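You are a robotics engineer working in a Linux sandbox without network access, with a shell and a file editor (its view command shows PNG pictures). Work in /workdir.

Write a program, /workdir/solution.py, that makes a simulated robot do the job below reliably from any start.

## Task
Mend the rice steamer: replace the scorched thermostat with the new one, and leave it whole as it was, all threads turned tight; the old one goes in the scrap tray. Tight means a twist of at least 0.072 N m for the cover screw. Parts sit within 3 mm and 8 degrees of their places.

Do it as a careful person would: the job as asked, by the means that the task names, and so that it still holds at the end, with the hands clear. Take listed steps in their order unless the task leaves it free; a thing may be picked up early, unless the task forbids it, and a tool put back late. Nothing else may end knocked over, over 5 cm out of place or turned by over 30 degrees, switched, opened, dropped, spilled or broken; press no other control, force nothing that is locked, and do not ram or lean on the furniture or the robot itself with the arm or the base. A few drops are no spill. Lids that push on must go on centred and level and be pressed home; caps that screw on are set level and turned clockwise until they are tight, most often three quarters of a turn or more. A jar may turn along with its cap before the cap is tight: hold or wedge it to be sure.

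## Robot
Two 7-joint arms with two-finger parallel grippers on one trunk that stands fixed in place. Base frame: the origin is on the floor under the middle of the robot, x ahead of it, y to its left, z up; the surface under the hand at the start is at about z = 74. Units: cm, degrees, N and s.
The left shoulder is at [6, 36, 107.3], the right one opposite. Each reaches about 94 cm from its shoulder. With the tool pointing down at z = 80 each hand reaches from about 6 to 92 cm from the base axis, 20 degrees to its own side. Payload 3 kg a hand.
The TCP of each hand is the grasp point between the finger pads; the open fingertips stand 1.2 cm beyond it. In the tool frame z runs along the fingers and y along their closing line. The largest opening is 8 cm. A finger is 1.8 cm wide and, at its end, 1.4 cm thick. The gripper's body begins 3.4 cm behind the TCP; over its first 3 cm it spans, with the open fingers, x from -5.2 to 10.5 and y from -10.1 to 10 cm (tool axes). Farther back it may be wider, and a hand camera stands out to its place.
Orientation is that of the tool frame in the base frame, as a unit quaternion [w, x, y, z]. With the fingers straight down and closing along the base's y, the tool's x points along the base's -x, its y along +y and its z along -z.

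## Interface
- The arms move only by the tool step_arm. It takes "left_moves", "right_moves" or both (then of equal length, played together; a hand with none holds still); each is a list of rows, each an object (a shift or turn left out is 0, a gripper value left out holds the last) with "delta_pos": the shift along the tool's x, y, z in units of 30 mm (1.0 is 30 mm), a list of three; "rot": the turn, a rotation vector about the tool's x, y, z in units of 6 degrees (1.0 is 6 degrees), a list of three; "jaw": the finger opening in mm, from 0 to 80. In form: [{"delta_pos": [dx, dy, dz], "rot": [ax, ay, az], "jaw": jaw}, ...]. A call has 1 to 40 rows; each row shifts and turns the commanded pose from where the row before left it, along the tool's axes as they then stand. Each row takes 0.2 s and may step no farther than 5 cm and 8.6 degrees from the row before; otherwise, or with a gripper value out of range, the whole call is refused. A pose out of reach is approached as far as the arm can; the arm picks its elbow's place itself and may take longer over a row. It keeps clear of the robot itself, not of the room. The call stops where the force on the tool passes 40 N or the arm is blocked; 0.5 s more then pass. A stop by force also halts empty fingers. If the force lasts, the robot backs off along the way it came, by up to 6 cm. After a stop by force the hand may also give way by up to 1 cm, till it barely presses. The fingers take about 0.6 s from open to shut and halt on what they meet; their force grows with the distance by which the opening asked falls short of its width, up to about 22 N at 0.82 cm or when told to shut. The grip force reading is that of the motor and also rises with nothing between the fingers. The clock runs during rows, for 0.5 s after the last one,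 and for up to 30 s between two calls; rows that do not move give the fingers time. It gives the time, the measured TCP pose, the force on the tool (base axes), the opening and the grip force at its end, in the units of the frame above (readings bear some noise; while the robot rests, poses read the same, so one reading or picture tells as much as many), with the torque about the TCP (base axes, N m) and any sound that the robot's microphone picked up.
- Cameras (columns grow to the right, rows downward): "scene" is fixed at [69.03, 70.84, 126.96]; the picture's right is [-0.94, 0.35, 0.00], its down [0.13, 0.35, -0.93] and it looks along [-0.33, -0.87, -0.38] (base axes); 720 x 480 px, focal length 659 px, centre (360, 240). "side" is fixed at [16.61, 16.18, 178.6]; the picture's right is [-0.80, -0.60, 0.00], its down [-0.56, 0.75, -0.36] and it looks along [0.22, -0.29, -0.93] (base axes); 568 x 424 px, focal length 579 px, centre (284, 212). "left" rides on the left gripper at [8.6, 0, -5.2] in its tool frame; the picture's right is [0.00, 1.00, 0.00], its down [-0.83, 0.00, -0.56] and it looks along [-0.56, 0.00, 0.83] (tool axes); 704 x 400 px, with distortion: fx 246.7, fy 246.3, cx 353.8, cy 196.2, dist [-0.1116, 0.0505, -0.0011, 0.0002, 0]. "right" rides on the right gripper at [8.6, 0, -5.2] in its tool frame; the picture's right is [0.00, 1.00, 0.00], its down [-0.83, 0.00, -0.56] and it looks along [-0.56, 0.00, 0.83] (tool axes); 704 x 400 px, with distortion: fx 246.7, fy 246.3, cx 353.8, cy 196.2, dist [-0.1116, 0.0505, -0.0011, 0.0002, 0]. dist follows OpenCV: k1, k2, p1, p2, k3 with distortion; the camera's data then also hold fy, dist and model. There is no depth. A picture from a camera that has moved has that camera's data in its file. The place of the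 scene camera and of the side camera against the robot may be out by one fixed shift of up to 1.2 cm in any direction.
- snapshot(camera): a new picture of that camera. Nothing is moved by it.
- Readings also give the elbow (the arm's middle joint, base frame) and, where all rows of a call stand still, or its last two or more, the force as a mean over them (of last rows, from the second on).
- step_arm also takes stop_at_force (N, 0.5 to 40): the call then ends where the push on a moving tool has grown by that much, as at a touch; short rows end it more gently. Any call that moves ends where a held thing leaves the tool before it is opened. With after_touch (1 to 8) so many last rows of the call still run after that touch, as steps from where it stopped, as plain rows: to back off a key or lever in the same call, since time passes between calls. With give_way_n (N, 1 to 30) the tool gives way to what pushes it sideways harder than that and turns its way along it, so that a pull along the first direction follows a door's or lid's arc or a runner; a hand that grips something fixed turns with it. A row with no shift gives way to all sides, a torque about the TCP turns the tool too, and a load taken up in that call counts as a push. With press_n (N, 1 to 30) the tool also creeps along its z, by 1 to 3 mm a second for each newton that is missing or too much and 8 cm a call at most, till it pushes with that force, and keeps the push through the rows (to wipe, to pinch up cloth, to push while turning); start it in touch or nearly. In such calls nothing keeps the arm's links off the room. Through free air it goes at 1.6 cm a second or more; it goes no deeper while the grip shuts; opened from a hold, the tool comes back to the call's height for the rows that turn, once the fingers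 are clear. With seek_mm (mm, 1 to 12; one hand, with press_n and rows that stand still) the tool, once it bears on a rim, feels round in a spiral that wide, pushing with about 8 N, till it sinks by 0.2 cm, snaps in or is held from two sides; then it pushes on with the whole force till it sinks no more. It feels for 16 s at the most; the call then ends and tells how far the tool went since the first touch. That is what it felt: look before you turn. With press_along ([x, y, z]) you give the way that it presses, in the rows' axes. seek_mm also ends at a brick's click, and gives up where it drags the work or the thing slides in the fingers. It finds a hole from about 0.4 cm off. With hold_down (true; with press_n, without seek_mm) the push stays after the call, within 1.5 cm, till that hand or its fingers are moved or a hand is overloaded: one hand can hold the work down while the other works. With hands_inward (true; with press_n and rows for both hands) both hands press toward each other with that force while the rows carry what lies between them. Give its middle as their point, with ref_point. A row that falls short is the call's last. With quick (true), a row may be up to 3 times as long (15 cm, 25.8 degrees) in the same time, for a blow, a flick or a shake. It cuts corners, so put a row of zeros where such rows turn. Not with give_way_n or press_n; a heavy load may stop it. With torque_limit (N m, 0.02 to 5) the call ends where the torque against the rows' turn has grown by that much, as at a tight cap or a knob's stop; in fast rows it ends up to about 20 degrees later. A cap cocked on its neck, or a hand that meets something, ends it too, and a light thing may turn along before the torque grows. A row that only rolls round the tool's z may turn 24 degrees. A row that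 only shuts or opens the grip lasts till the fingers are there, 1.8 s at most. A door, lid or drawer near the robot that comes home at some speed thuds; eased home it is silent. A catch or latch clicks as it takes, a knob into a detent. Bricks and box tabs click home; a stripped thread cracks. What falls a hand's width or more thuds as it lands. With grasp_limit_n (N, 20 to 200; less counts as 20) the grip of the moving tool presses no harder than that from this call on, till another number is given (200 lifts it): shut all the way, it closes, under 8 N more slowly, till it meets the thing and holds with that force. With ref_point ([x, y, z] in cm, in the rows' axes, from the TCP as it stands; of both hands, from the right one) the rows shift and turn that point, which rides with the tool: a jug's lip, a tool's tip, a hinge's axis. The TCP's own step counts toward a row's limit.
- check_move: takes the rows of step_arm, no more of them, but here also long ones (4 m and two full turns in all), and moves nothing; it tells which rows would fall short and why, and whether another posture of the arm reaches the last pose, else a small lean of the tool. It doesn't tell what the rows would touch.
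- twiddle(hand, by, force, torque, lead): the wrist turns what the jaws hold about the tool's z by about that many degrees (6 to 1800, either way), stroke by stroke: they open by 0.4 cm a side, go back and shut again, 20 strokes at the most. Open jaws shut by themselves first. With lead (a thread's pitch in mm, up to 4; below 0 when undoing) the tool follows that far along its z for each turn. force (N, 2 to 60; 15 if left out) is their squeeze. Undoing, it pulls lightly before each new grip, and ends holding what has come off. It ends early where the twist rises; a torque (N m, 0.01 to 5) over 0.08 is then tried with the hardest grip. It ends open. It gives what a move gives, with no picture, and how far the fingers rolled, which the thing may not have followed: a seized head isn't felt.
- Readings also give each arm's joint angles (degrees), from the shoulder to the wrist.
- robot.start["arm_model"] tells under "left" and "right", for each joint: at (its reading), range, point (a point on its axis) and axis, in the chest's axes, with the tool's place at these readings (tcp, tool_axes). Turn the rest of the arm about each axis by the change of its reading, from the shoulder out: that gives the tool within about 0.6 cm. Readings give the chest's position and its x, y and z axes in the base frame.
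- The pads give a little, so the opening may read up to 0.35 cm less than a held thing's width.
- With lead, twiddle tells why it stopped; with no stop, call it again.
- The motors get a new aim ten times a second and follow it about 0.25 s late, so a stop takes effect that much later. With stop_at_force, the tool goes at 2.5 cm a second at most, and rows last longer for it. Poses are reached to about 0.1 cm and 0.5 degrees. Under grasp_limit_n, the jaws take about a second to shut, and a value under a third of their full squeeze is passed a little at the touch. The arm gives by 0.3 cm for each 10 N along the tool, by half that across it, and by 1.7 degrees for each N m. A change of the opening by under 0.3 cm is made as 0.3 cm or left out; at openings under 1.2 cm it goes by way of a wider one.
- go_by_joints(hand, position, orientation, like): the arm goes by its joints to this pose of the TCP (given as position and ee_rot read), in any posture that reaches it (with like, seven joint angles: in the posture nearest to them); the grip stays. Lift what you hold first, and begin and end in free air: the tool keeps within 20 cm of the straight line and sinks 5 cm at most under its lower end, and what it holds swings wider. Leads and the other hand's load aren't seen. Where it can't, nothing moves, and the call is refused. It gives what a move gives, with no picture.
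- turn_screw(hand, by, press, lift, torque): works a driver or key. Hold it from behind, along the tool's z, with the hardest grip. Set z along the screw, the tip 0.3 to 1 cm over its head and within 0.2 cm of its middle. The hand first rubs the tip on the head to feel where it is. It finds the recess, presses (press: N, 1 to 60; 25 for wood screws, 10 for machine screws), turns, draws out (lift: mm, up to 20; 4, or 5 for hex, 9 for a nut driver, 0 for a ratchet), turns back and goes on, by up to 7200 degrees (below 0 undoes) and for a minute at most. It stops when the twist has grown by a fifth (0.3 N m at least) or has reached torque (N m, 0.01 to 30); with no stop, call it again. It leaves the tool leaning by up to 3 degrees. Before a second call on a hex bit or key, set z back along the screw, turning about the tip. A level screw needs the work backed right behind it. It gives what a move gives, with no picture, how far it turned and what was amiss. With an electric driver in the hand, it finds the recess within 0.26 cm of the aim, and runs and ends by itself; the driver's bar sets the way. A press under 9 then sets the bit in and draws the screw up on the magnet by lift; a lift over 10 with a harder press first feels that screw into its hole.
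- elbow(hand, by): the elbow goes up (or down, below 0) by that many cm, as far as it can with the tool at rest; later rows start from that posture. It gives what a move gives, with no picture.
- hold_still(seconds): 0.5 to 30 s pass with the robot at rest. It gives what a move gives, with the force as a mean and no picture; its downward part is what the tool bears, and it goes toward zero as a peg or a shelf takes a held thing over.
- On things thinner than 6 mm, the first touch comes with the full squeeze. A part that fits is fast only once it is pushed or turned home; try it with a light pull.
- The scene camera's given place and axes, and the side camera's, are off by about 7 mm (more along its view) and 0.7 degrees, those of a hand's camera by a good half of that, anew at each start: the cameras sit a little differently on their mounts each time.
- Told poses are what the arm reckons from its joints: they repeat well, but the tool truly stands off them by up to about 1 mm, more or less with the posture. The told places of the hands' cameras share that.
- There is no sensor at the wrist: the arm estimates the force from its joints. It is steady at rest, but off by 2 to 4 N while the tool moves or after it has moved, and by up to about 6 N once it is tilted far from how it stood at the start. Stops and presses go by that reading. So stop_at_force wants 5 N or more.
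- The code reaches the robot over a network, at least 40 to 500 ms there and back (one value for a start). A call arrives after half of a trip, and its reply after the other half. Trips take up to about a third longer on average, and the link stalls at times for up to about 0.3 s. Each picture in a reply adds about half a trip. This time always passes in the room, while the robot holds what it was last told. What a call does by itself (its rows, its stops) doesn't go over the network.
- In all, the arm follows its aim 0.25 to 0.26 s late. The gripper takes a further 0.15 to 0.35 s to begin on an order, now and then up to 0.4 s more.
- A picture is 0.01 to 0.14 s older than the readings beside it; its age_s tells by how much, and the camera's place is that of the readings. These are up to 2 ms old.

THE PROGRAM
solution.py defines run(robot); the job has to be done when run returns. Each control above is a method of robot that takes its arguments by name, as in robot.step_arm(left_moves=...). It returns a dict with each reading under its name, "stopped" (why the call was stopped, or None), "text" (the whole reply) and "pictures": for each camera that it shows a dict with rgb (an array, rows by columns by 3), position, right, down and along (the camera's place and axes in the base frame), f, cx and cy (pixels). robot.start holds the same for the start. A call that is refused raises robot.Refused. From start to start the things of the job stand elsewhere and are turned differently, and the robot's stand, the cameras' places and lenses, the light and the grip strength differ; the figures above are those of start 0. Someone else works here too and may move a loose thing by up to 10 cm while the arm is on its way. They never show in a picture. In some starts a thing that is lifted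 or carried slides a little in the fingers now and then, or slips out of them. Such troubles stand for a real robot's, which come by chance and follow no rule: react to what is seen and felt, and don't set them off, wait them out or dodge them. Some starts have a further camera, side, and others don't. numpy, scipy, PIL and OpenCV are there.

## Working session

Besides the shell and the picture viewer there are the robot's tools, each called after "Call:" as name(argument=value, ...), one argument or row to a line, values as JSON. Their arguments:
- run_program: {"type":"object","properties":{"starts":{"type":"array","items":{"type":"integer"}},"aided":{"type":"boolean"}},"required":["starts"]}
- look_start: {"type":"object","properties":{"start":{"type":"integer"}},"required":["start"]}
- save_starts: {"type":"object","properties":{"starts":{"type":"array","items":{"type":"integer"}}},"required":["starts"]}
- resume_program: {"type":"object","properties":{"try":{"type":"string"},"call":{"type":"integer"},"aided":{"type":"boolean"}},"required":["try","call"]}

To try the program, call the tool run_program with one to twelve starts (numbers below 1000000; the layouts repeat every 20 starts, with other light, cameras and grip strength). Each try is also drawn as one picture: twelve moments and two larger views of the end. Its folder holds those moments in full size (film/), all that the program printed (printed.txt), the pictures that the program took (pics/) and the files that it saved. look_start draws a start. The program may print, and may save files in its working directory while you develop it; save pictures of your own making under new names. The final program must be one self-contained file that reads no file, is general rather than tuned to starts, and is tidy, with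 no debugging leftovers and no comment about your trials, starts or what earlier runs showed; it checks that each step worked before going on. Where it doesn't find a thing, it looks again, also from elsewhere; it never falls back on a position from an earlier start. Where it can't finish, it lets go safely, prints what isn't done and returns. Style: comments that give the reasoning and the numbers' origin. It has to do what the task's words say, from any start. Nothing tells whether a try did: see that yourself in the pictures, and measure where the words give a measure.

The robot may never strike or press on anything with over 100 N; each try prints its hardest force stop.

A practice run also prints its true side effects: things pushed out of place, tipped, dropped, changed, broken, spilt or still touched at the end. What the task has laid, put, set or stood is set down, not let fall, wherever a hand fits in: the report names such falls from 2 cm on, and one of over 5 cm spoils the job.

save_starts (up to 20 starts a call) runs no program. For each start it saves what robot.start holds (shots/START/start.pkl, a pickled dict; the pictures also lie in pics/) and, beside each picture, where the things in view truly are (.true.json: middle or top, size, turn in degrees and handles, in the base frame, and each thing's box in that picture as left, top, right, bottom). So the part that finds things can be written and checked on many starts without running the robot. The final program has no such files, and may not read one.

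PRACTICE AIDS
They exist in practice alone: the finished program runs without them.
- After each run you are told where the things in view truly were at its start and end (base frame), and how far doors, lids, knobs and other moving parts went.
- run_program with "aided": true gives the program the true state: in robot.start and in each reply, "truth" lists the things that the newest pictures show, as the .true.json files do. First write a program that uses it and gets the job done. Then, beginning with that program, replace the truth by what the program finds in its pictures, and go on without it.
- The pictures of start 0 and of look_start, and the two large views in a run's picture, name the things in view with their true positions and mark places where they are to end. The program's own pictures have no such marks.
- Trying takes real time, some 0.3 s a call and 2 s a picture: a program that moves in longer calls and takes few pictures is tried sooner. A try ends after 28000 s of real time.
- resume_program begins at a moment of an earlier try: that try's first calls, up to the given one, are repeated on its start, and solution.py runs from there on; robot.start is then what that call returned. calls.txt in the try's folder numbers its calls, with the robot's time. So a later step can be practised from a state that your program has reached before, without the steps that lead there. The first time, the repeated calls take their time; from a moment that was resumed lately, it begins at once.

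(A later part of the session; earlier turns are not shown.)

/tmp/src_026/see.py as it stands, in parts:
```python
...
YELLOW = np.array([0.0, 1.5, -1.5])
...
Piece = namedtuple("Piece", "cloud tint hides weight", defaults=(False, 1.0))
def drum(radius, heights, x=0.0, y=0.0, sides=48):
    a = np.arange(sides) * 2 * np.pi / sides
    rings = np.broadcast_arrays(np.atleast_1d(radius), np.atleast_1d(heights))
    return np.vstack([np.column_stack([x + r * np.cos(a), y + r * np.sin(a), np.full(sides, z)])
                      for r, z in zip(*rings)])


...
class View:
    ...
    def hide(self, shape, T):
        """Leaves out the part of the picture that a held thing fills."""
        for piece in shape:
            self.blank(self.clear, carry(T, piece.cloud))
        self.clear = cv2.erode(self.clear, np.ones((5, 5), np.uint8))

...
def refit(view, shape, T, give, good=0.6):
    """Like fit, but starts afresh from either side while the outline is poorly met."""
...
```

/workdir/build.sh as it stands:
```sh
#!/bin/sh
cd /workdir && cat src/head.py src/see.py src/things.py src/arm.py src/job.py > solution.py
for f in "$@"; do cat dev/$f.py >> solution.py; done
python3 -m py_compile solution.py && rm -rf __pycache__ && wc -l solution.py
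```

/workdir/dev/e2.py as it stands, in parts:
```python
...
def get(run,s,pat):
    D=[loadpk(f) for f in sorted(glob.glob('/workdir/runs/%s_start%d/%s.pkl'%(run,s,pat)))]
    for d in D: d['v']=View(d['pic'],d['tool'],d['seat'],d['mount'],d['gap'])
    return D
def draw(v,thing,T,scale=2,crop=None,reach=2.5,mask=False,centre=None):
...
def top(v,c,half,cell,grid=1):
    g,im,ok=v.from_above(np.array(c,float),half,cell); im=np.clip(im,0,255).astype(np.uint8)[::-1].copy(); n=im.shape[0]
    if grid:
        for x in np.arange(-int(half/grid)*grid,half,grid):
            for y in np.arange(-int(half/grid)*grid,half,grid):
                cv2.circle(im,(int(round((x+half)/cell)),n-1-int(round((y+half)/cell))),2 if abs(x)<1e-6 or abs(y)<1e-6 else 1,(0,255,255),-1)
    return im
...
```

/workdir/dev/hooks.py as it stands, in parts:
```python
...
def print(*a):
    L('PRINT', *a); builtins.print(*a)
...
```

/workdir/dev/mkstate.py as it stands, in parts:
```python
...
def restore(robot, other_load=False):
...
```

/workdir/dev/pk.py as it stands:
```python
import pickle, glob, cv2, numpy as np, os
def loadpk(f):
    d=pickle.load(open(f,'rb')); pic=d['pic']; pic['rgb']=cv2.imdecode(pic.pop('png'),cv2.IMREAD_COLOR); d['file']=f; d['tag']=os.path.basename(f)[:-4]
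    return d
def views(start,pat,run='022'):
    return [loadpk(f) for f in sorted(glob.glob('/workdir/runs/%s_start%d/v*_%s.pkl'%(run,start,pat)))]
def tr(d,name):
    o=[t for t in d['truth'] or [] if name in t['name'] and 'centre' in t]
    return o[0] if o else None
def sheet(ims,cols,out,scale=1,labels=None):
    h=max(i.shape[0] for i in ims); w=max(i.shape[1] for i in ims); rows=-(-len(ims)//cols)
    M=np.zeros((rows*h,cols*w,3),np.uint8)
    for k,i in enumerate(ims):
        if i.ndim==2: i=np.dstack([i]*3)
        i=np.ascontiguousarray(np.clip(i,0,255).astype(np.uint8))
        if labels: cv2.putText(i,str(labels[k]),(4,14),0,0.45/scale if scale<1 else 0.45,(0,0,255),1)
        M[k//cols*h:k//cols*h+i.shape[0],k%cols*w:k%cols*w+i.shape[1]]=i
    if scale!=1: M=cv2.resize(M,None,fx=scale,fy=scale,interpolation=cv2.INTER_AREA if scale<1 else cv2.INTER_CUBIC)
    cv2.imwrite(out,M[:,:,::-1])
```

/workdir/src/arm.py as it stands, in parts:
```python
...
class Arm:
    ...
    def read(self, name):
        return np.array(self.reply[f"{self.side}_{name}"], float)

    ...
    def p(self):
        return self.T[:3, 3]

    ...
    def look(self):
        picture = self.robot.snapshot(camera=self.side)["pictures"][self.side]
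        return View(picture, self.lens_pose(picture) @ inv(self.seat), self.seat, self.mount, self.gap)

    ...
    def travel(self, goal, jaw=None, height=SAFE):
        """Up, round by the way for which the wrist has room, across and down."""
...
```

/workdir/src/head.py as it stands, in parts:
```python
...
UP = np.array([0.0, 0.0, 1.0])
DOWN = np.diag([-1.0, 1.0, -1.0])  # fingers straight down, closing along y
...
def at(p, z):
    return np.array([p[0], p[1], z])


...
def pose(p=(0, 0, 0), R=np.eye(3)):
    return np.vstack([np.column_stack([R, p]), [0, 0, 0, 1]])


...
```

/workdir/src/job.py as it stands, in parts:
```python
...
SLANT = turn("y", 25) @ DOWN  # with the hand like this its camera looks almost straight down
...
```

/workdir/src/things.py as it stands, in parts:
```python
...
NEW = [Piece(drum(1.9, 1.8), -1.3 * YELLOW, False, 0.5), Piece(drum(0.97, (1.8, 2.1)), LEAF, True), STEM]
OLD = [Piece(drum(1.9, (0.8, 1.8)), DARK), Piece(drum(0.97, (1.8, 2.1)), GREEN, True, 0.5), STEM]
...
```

View /workdir/pics/sp1.png

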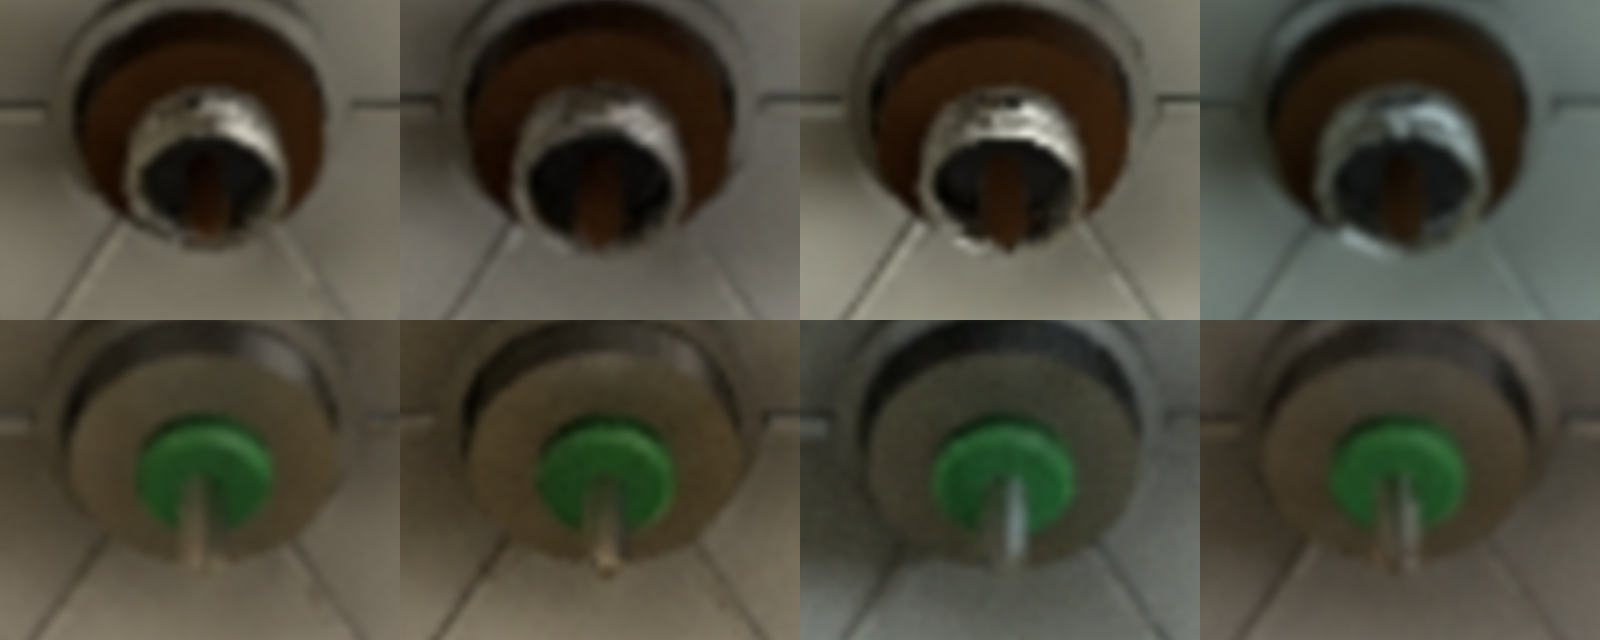

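```bash
cd /workdir && python3 - <<'E'
exec(open('/workdir/dev/e2.py').read())
ims=[]
for s in (148,146):
    d=get('033',s,'v*l_survey_spot')[0]; c=d['things']['steamer'][:3,3]*[1,1,0]
    a=top(d['v'],c+[-3,22,0],22,0.1,5)
    d=get('033',s,'v*r_survey_spot')[0]
    b=top(d['v'],c+[-3,-22,0],22,0.1,5)
    ims.append(np.vstack([a,b]))
cv2.imwrite('/workdir/pics/sp2.png',np.hstack(ims)[...,::-1])
E
python3 dev/mkstate.py 033 148 v058
cat > dev/x5.py <<'E'

def run(robot):
    job = restore(robot); l = job.left
    _S['tag'] = 'spring'; p = l.p.copy()
    l.look()
    for z, R, d in ((12, DOWN, (0, 0)), (22, DOWN, (4, -4)), (28, SLANT, (6, 0)), (28, SLANT, (9, -12)), (28, DOWN, (13, -1.5))):
        l.travel(pose(at(p[:2] + d, z), R)); l.look()
    l.travel(pose(at(p[:2], 7.0), DOWN)); l.look()
E
./build.sh hooks st x5
```

```text
1263 solution.py
```

View /workdir/pics/sp2.png

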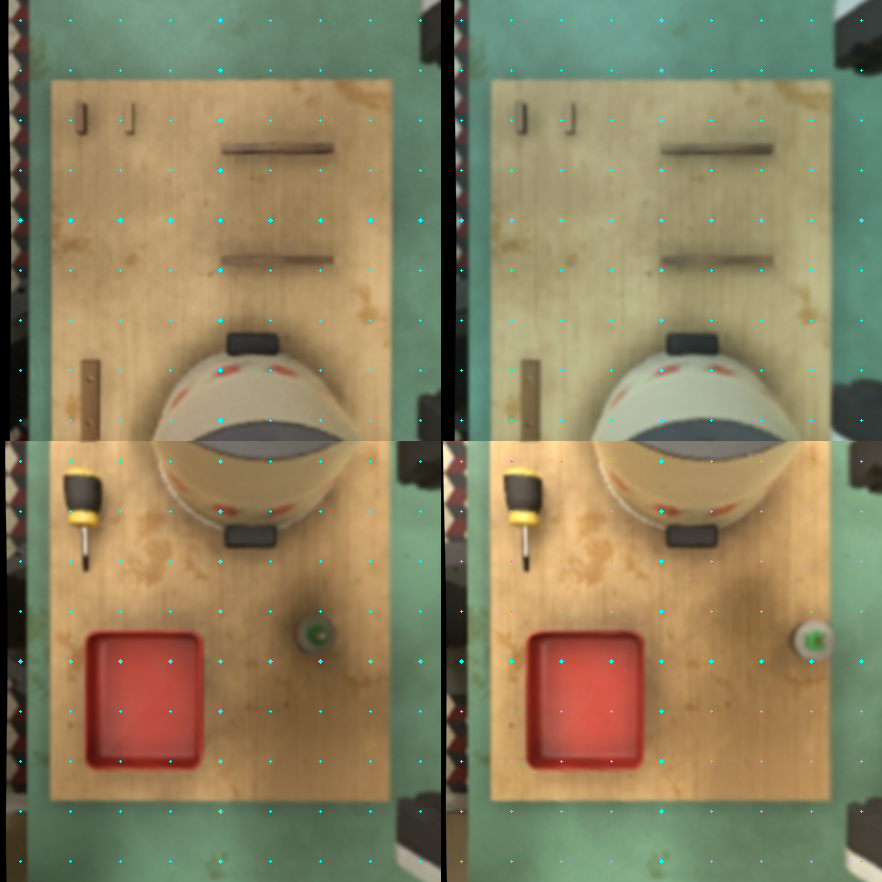

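Call:
resume_program(
  try="033_start148",
  call=352,
  aided=true,
)

```text
start 148: the program ran to its end; ended at 673 s after 16 calls; force stops 2, the hardest at 43 N; side effects: none; picture: runs/034_start148/film.png
truly, at the start (base frame, cm): new thermostat middle [59.1, -5.9, 77.1], turned 124.0 degrees; rice steamer bottom cover middle [52.8, 13.5, 90.7], turned -90.0 degrees; cover screw middle [52.8, 21.1, 89.9], turned -90.0 degrees; scrap top [42.8, -12.0, 75.6], turned -90.0 degrees; upturned rice steamer middle [51.7, 13.5, 82.9], turned -90.0 degrees; rice steamer job board middle [49.8, 13.5, 75.1], turned -90.0 degrees; stubby screwdriver middle [36.8, 5.0, 76.8], turned -90.0 degrees; scrap tray middle [42.8, -12.0, 76.6], turned -90.0 degrees
truly, at the end (base frame, cm): new thermostat middle [62.4, 2.9, 77.1], turned 126.0 degrees; thermostat spring middle [42.0, 45.7, 76.4], turned -90.0 degrees; switch lever middle [59.7, -18.4, 75.8], turned -90.0 degrees; rice steamer bottom cover middle [55.3, 37.1, 77.1], turned -90.0 degrees; cover screw middle [55.3, 44.6, 76.3], turned 64.0 degrees; cover screw middle [55.4, 29.4, 76.3], turned -123.0 degrees; scorched thermostat middle [43.1, -12.0, 77.5], turned -90.0 degrees; scrap top [42.8, -12.0, 75.6], turned -90.0 degrees; rice steamer job board middle [49.8, 13.5, 75.1], turned -90.0 degrees; upturned rice steamer middle [51.7, 13.5, 82.9], turned -90.0 degrees; scrap tray middle [42.8, -12.0, 76.6], turned -90.0 degrees; rice steamer leaflet middle [85.0, -13.9, 87.3], turned -90.0 degrees; stubby screwdriver middle [36.8, 5.0, 76.8], turned -90.0 degrees
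```

```bash
cd /workdir && python3 - <<'E'
exec(open('/workdir/dev/e2.py').read())
ims=[]
for d in get('034',148,'v*'):
    c=np.array([42,45.7,1.2])
    ims.append(draw(d['v'],None,pose(c),4,(100,80)))
ims.append(ims[-1]*0)
im=np.vstack([np.hstack(ims[:4]),np.hstack(ims[4:8])]); cv2.imwrite('/workdir/pics/sp3.png',im[...,::-1])
print([t for t in d['truth'] if 'spring' in t['name']])
E
```

```text
[{'name': 'thermostat spring', 'centre': [42.0, 45.7, 76.4], 'size': [2.4, 2.4, 1.2], 'yaw': -90.0, 'tilt': 34, 'foot_top_z': [75.2, 77.6]}]
```

View /workdir/pics/sp3.png

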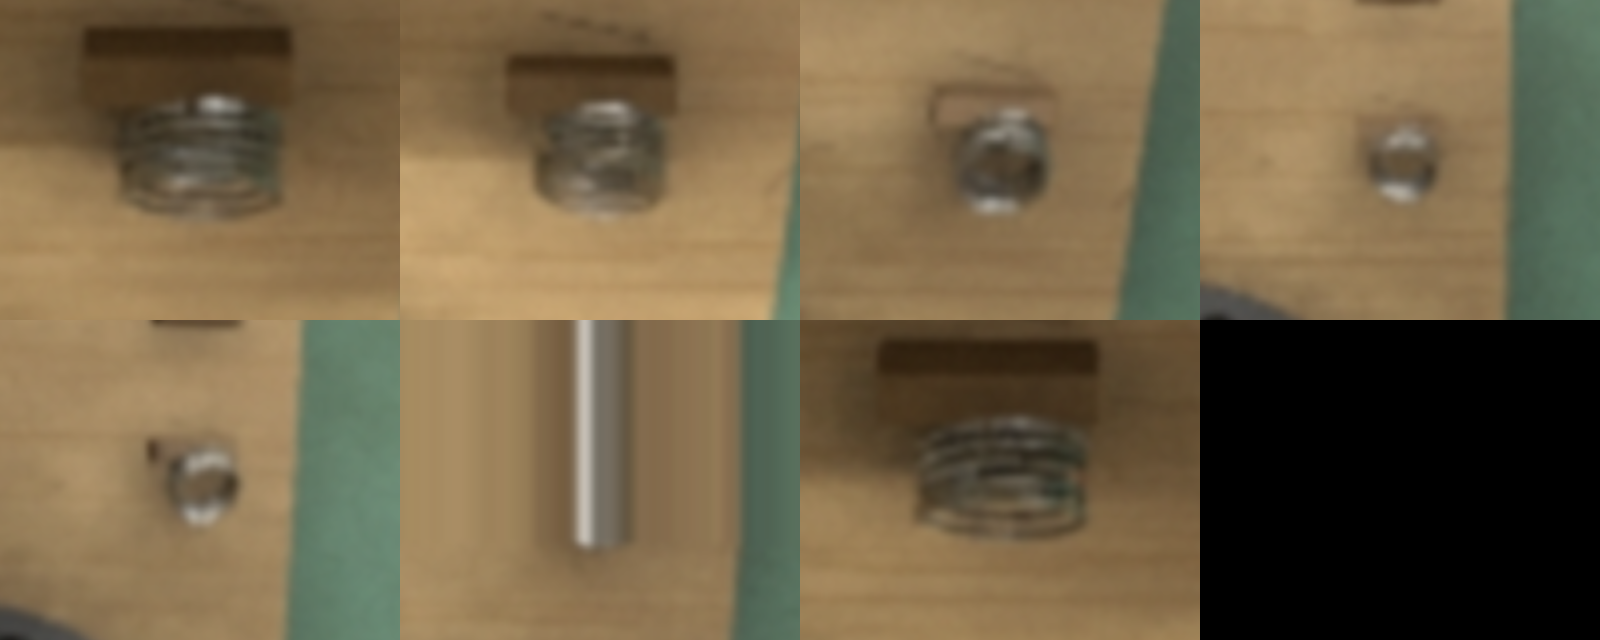

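```bash
cd /workdir && cat > dev/t_sp.py <<'E'
exec(open('/workdir/dev/e2.py').read())
SP=[Piece(drum(1.2,(0,1.2)),-YELLOW)]
G=(1,1,0,0,0,0)
def tr(d,k): return [t for t in d['truth'] or [] if k in t['name'] and 'centre' in t]
ims=[]
for run,S in (('031',range(120,132)),('033',(132,133,134,135,136,137,138,139,142,146,148,149))):
  for s in S:
    o='%d'%s
    for d in get(run,s,'v*take-out-spring_spot')[:1]:
        T0=d['things']['steamer']@pose(-2.8*UP); T,q=refit(d['v'],SP,T0,G,0.5); o+=' old: q%.2f %s'%(q,(T-T0)[:2,3])
    for d in get(run,s,'v*scrap-old_spot')[:1]:
        T0=d['things']['steamer']@pose(-2.8*UP); T,q=refit(d['v'],SP,T0,G,0.5); o+=' | none: q%.2f'%q
        T0=d['things']['steamer']@pose(-4.6*UP); T,q=refit(d['v'],NEW[1:],T0,G,0.5); o+=' collar-on-old q%.2f'%q
    for d in get(run,s,'v*put-in_seat')[:1]:
        T0=d['things']['steamer']@pose(-4.6*UP); T,q=refit(d['v'],NEW[1:],T0,G,0.5); o+=' | collar q%.2f %s'%(q,(T-T0)[:2,3])
        T0=d['things']['steamer']@pose(-2.8*UP); T,q=refit(d['v'],SP,T0,G,0.5); o+=' nospring q%.2f'%q
    D=[d for d in get(run,s,'v*put-in_spot') if d['load']=='lever']
    for d in D[:1]:
        T0=d['things']['steamer']@pose(-2.8*UP); T,q=refit(d['v'],SP,T0,G,0.5); o+=' | on new q%.2f %s'%(q,(T-T0)[:2,3]); ims.append(draw(d['v'],SP,T,4,(100,80)))
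    D=[d for d in get(run,s,'v*put-in_spot') if d['load']=='new thermostat']
    for d in D[:1]:
        T0=d['things']['steamer']@pose(-4.6*UP); d['v'].hide(NEW,d['tool']@d['hold']); o+=' | empty: old %.2f collar %.2f'%(refit(d['v'],OLD,T0,G,0.5)[1],refit(d['v'],NEW[1:],T0,G,0.5)[1])
    print(o)
cv2.imwrite('/workdir/pics/sp4.png',np.vstack([np.hstack(ims[:4]),np.hstack(ims[4:8])])[...,::-1])
E
python3 dev/t_sp.py
```

```text
120 old: q0.54 [0.15 0.01] | none: q0.30 collar-on-old q0.53 | collar q0.87 [0.05 0.03] nospring q0.14 | on new q0.25 [-0.48 -0.31] | empty: old 0.48 collar 0.33
121 old: q0.41 [ 0.2  -0.04] | none: q0.29 collar-on-old q0.48 | collar q0.93 [0.05 0.01] nospring q0.17 | on new q0.30 [-0.73  0.33] | empty: old 0.46 collar 0.39
122 old: q0.55 [ 0.1  -0.01] | none: q0.31 collar-on-old q0.39 | collar q0.83 [-0.04  0.03] nospring q0.14 | on new q0.34 [-0.11 -0.03] | empty: old 0.45 collar 0.25
123 old: q0.57 [ 0.04 -0.17] | none: q0.40 collar-on-old q0.56 | collar q0.93 [ 0.04 -0.05] nospring q0.19 | on new q0.44 [-0.79 -0.25] | empty: old 0.44 collar 0.38
124 old: q0.59 [-0.01  0.04] | none: q0.30 collar-on-old q0.46 | collar q1.00 [ 0.02 -0.07] nospring q0.15 | on new q0.35 [-0.59  0.23] | empty: old 0.47 collar 0.22
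125 old: q0.54 [ 0.06 -0.08] | none: q0.35 collar-on-old q0.57 | collar q0.75 [ 0.05 -0.07] nospring q0.15 | on new q0.39 [-0.56  0.15] | empty: old 0.44 collar 0.33
126 old: q0.52 [ 0.06 -0.01] | none: q0.33 collar-on-old q0.46 | collar q1.00 [-0.02 -0.01] nospring q0.16 | on new q0.38 [-0.64  0.15] | empty: old 0.40 collar 0.25
127 old: q0.58 [ 0.03 -0.01] | none: q0.37 collar-on-old q0.31 | collar q0.82 [-0.    0.03] nospring q0.13 | on new q0.33 [-0.8  -0.04] | empty: old 0.45 collar 0.26
128 old: q0.58 [ 0.01 -0.02] | none: q0.37 collar-on-old q0.52 | collar q1.00 [ 0.02 -0.04] nospring q0.14 | on new q0.39 [-0.63 -0.09] | empty: old 0.49 collar 0.23
129 old: q0.57 [ 0.14 -0.02] | none: q0.33 collar-on-old q0.68 | collar q0.93 [0.07 0.07] nospring q0.17 | on new q0.31 [-1.26 -0.02] | empty: old 0.51 collar 0.29
130 old: q0.48 [0.09 0.06] | none: q0.30 collar-on-old q0.39 | collar q0.88 [-0.04 -0.01] nospring q0.16 | on new q0.30 [-0.4  -0.03] | empty: old 0.41 collar 0.28
131 old: q0.53 [0.08 0.05] | none: q0.38 collar-on-old q0.68 | collar q0.84 [-0.03  0.06] nospring q0.18 | on new q0.41 [-0.67 -0.04] | empty: old 0.53 collar 0.26
132 old: q0.54 [0.04 0.08] | none: q0.32 collar-on-old q0.42 | collar q0.97 [0.   0.04] nospring q0.12 | on new q0.34 [-0.84  0.15] | empty: old 0.49 collar 0.38
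133 old: q0.51 [0.09 0.04] | none: q0.39 collar-on-old q0.56 | collar q0.97 [ 0.04 -0.06] nospring q0.19 | on new q0.37 [-0.76 -0.09] | empty: old 0.47 collar 0.33
134 old: q0.57 [ 0.08 -0.01] | none: q0.32 collar-on-old q0.30 | collar q0.84 [0.05 0.07] nospring q0.12 | on new q0.26 [-1.19  0.4 ] | empty: old 0.44 collar 0.41
135 old: q0.51 [ 0.05 -0.02] | none: q0.42 collar-on-old q0.66 | collar q0.90 [0.02 0.07] nospring q0.14 | on new q0.39 [-0.66  0.09] | empty: old 0.54 collar 0.30
136 old: q0.54 [ 0.02 -0.14] | none: q0.30 collar-on-old q0.51 | collar q0.94 [ 0.02 -0.02] nospring q0.19 | on new q0.40 [-0.47  0.38] | empty: old 0.48 collar 0.22
137 old: q0.51 [0.06 0.  ] | none: q0.34 collar-on-old q0.60 | collar q0.97 [-0.05  0.03] nospring q0.16 | on new q0.38 [-1.19  0.12] | empty: old 0.42 collar 0.26
138 old: q0.50 [ 0.08 -0.01] | none: q0.40 collar-on-old q0.68 | collar q1.00 [0.04 0.07] nospring q0.10 | on new q0.14 [-0.14 -1.12] | empty: old 0.44 collar 0.33
139 old: q0.58 [0.08 0.01] | none: q0.34 collar-on-old q0.49 | collar q0.79 [0.03 0.05] nospring q0.15 | on new q0.34 [-1.45  0.14] | empty: old 0.46 collar 0.30
142 old: q0.56 [ 0.03 -0.18] | none: q0.41 collar-on-old q0.52 | collar q0.87 [ 0.   -0.07] nospring q0.16 | on new q0.26 [-0.99  0.21] | empty: old 0.46 collar 0.22
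146 old: q0.50 [ 0.09 -0.02] | none: q0.28 collar-on-old q0.37
148 old: q0.55 [0.04 0.02] | none: q0.29 collar-on-old q0.40
149 old: q0.52 [ 0.09 -0.06] | none: q0.29 collar-on-old q0.64 | collar q1.00 [-0.03 -0.04] nospring q0.15 | on new q0.33 [-0.99 -0.34] | empty: old 0.48 collar 0.23
```

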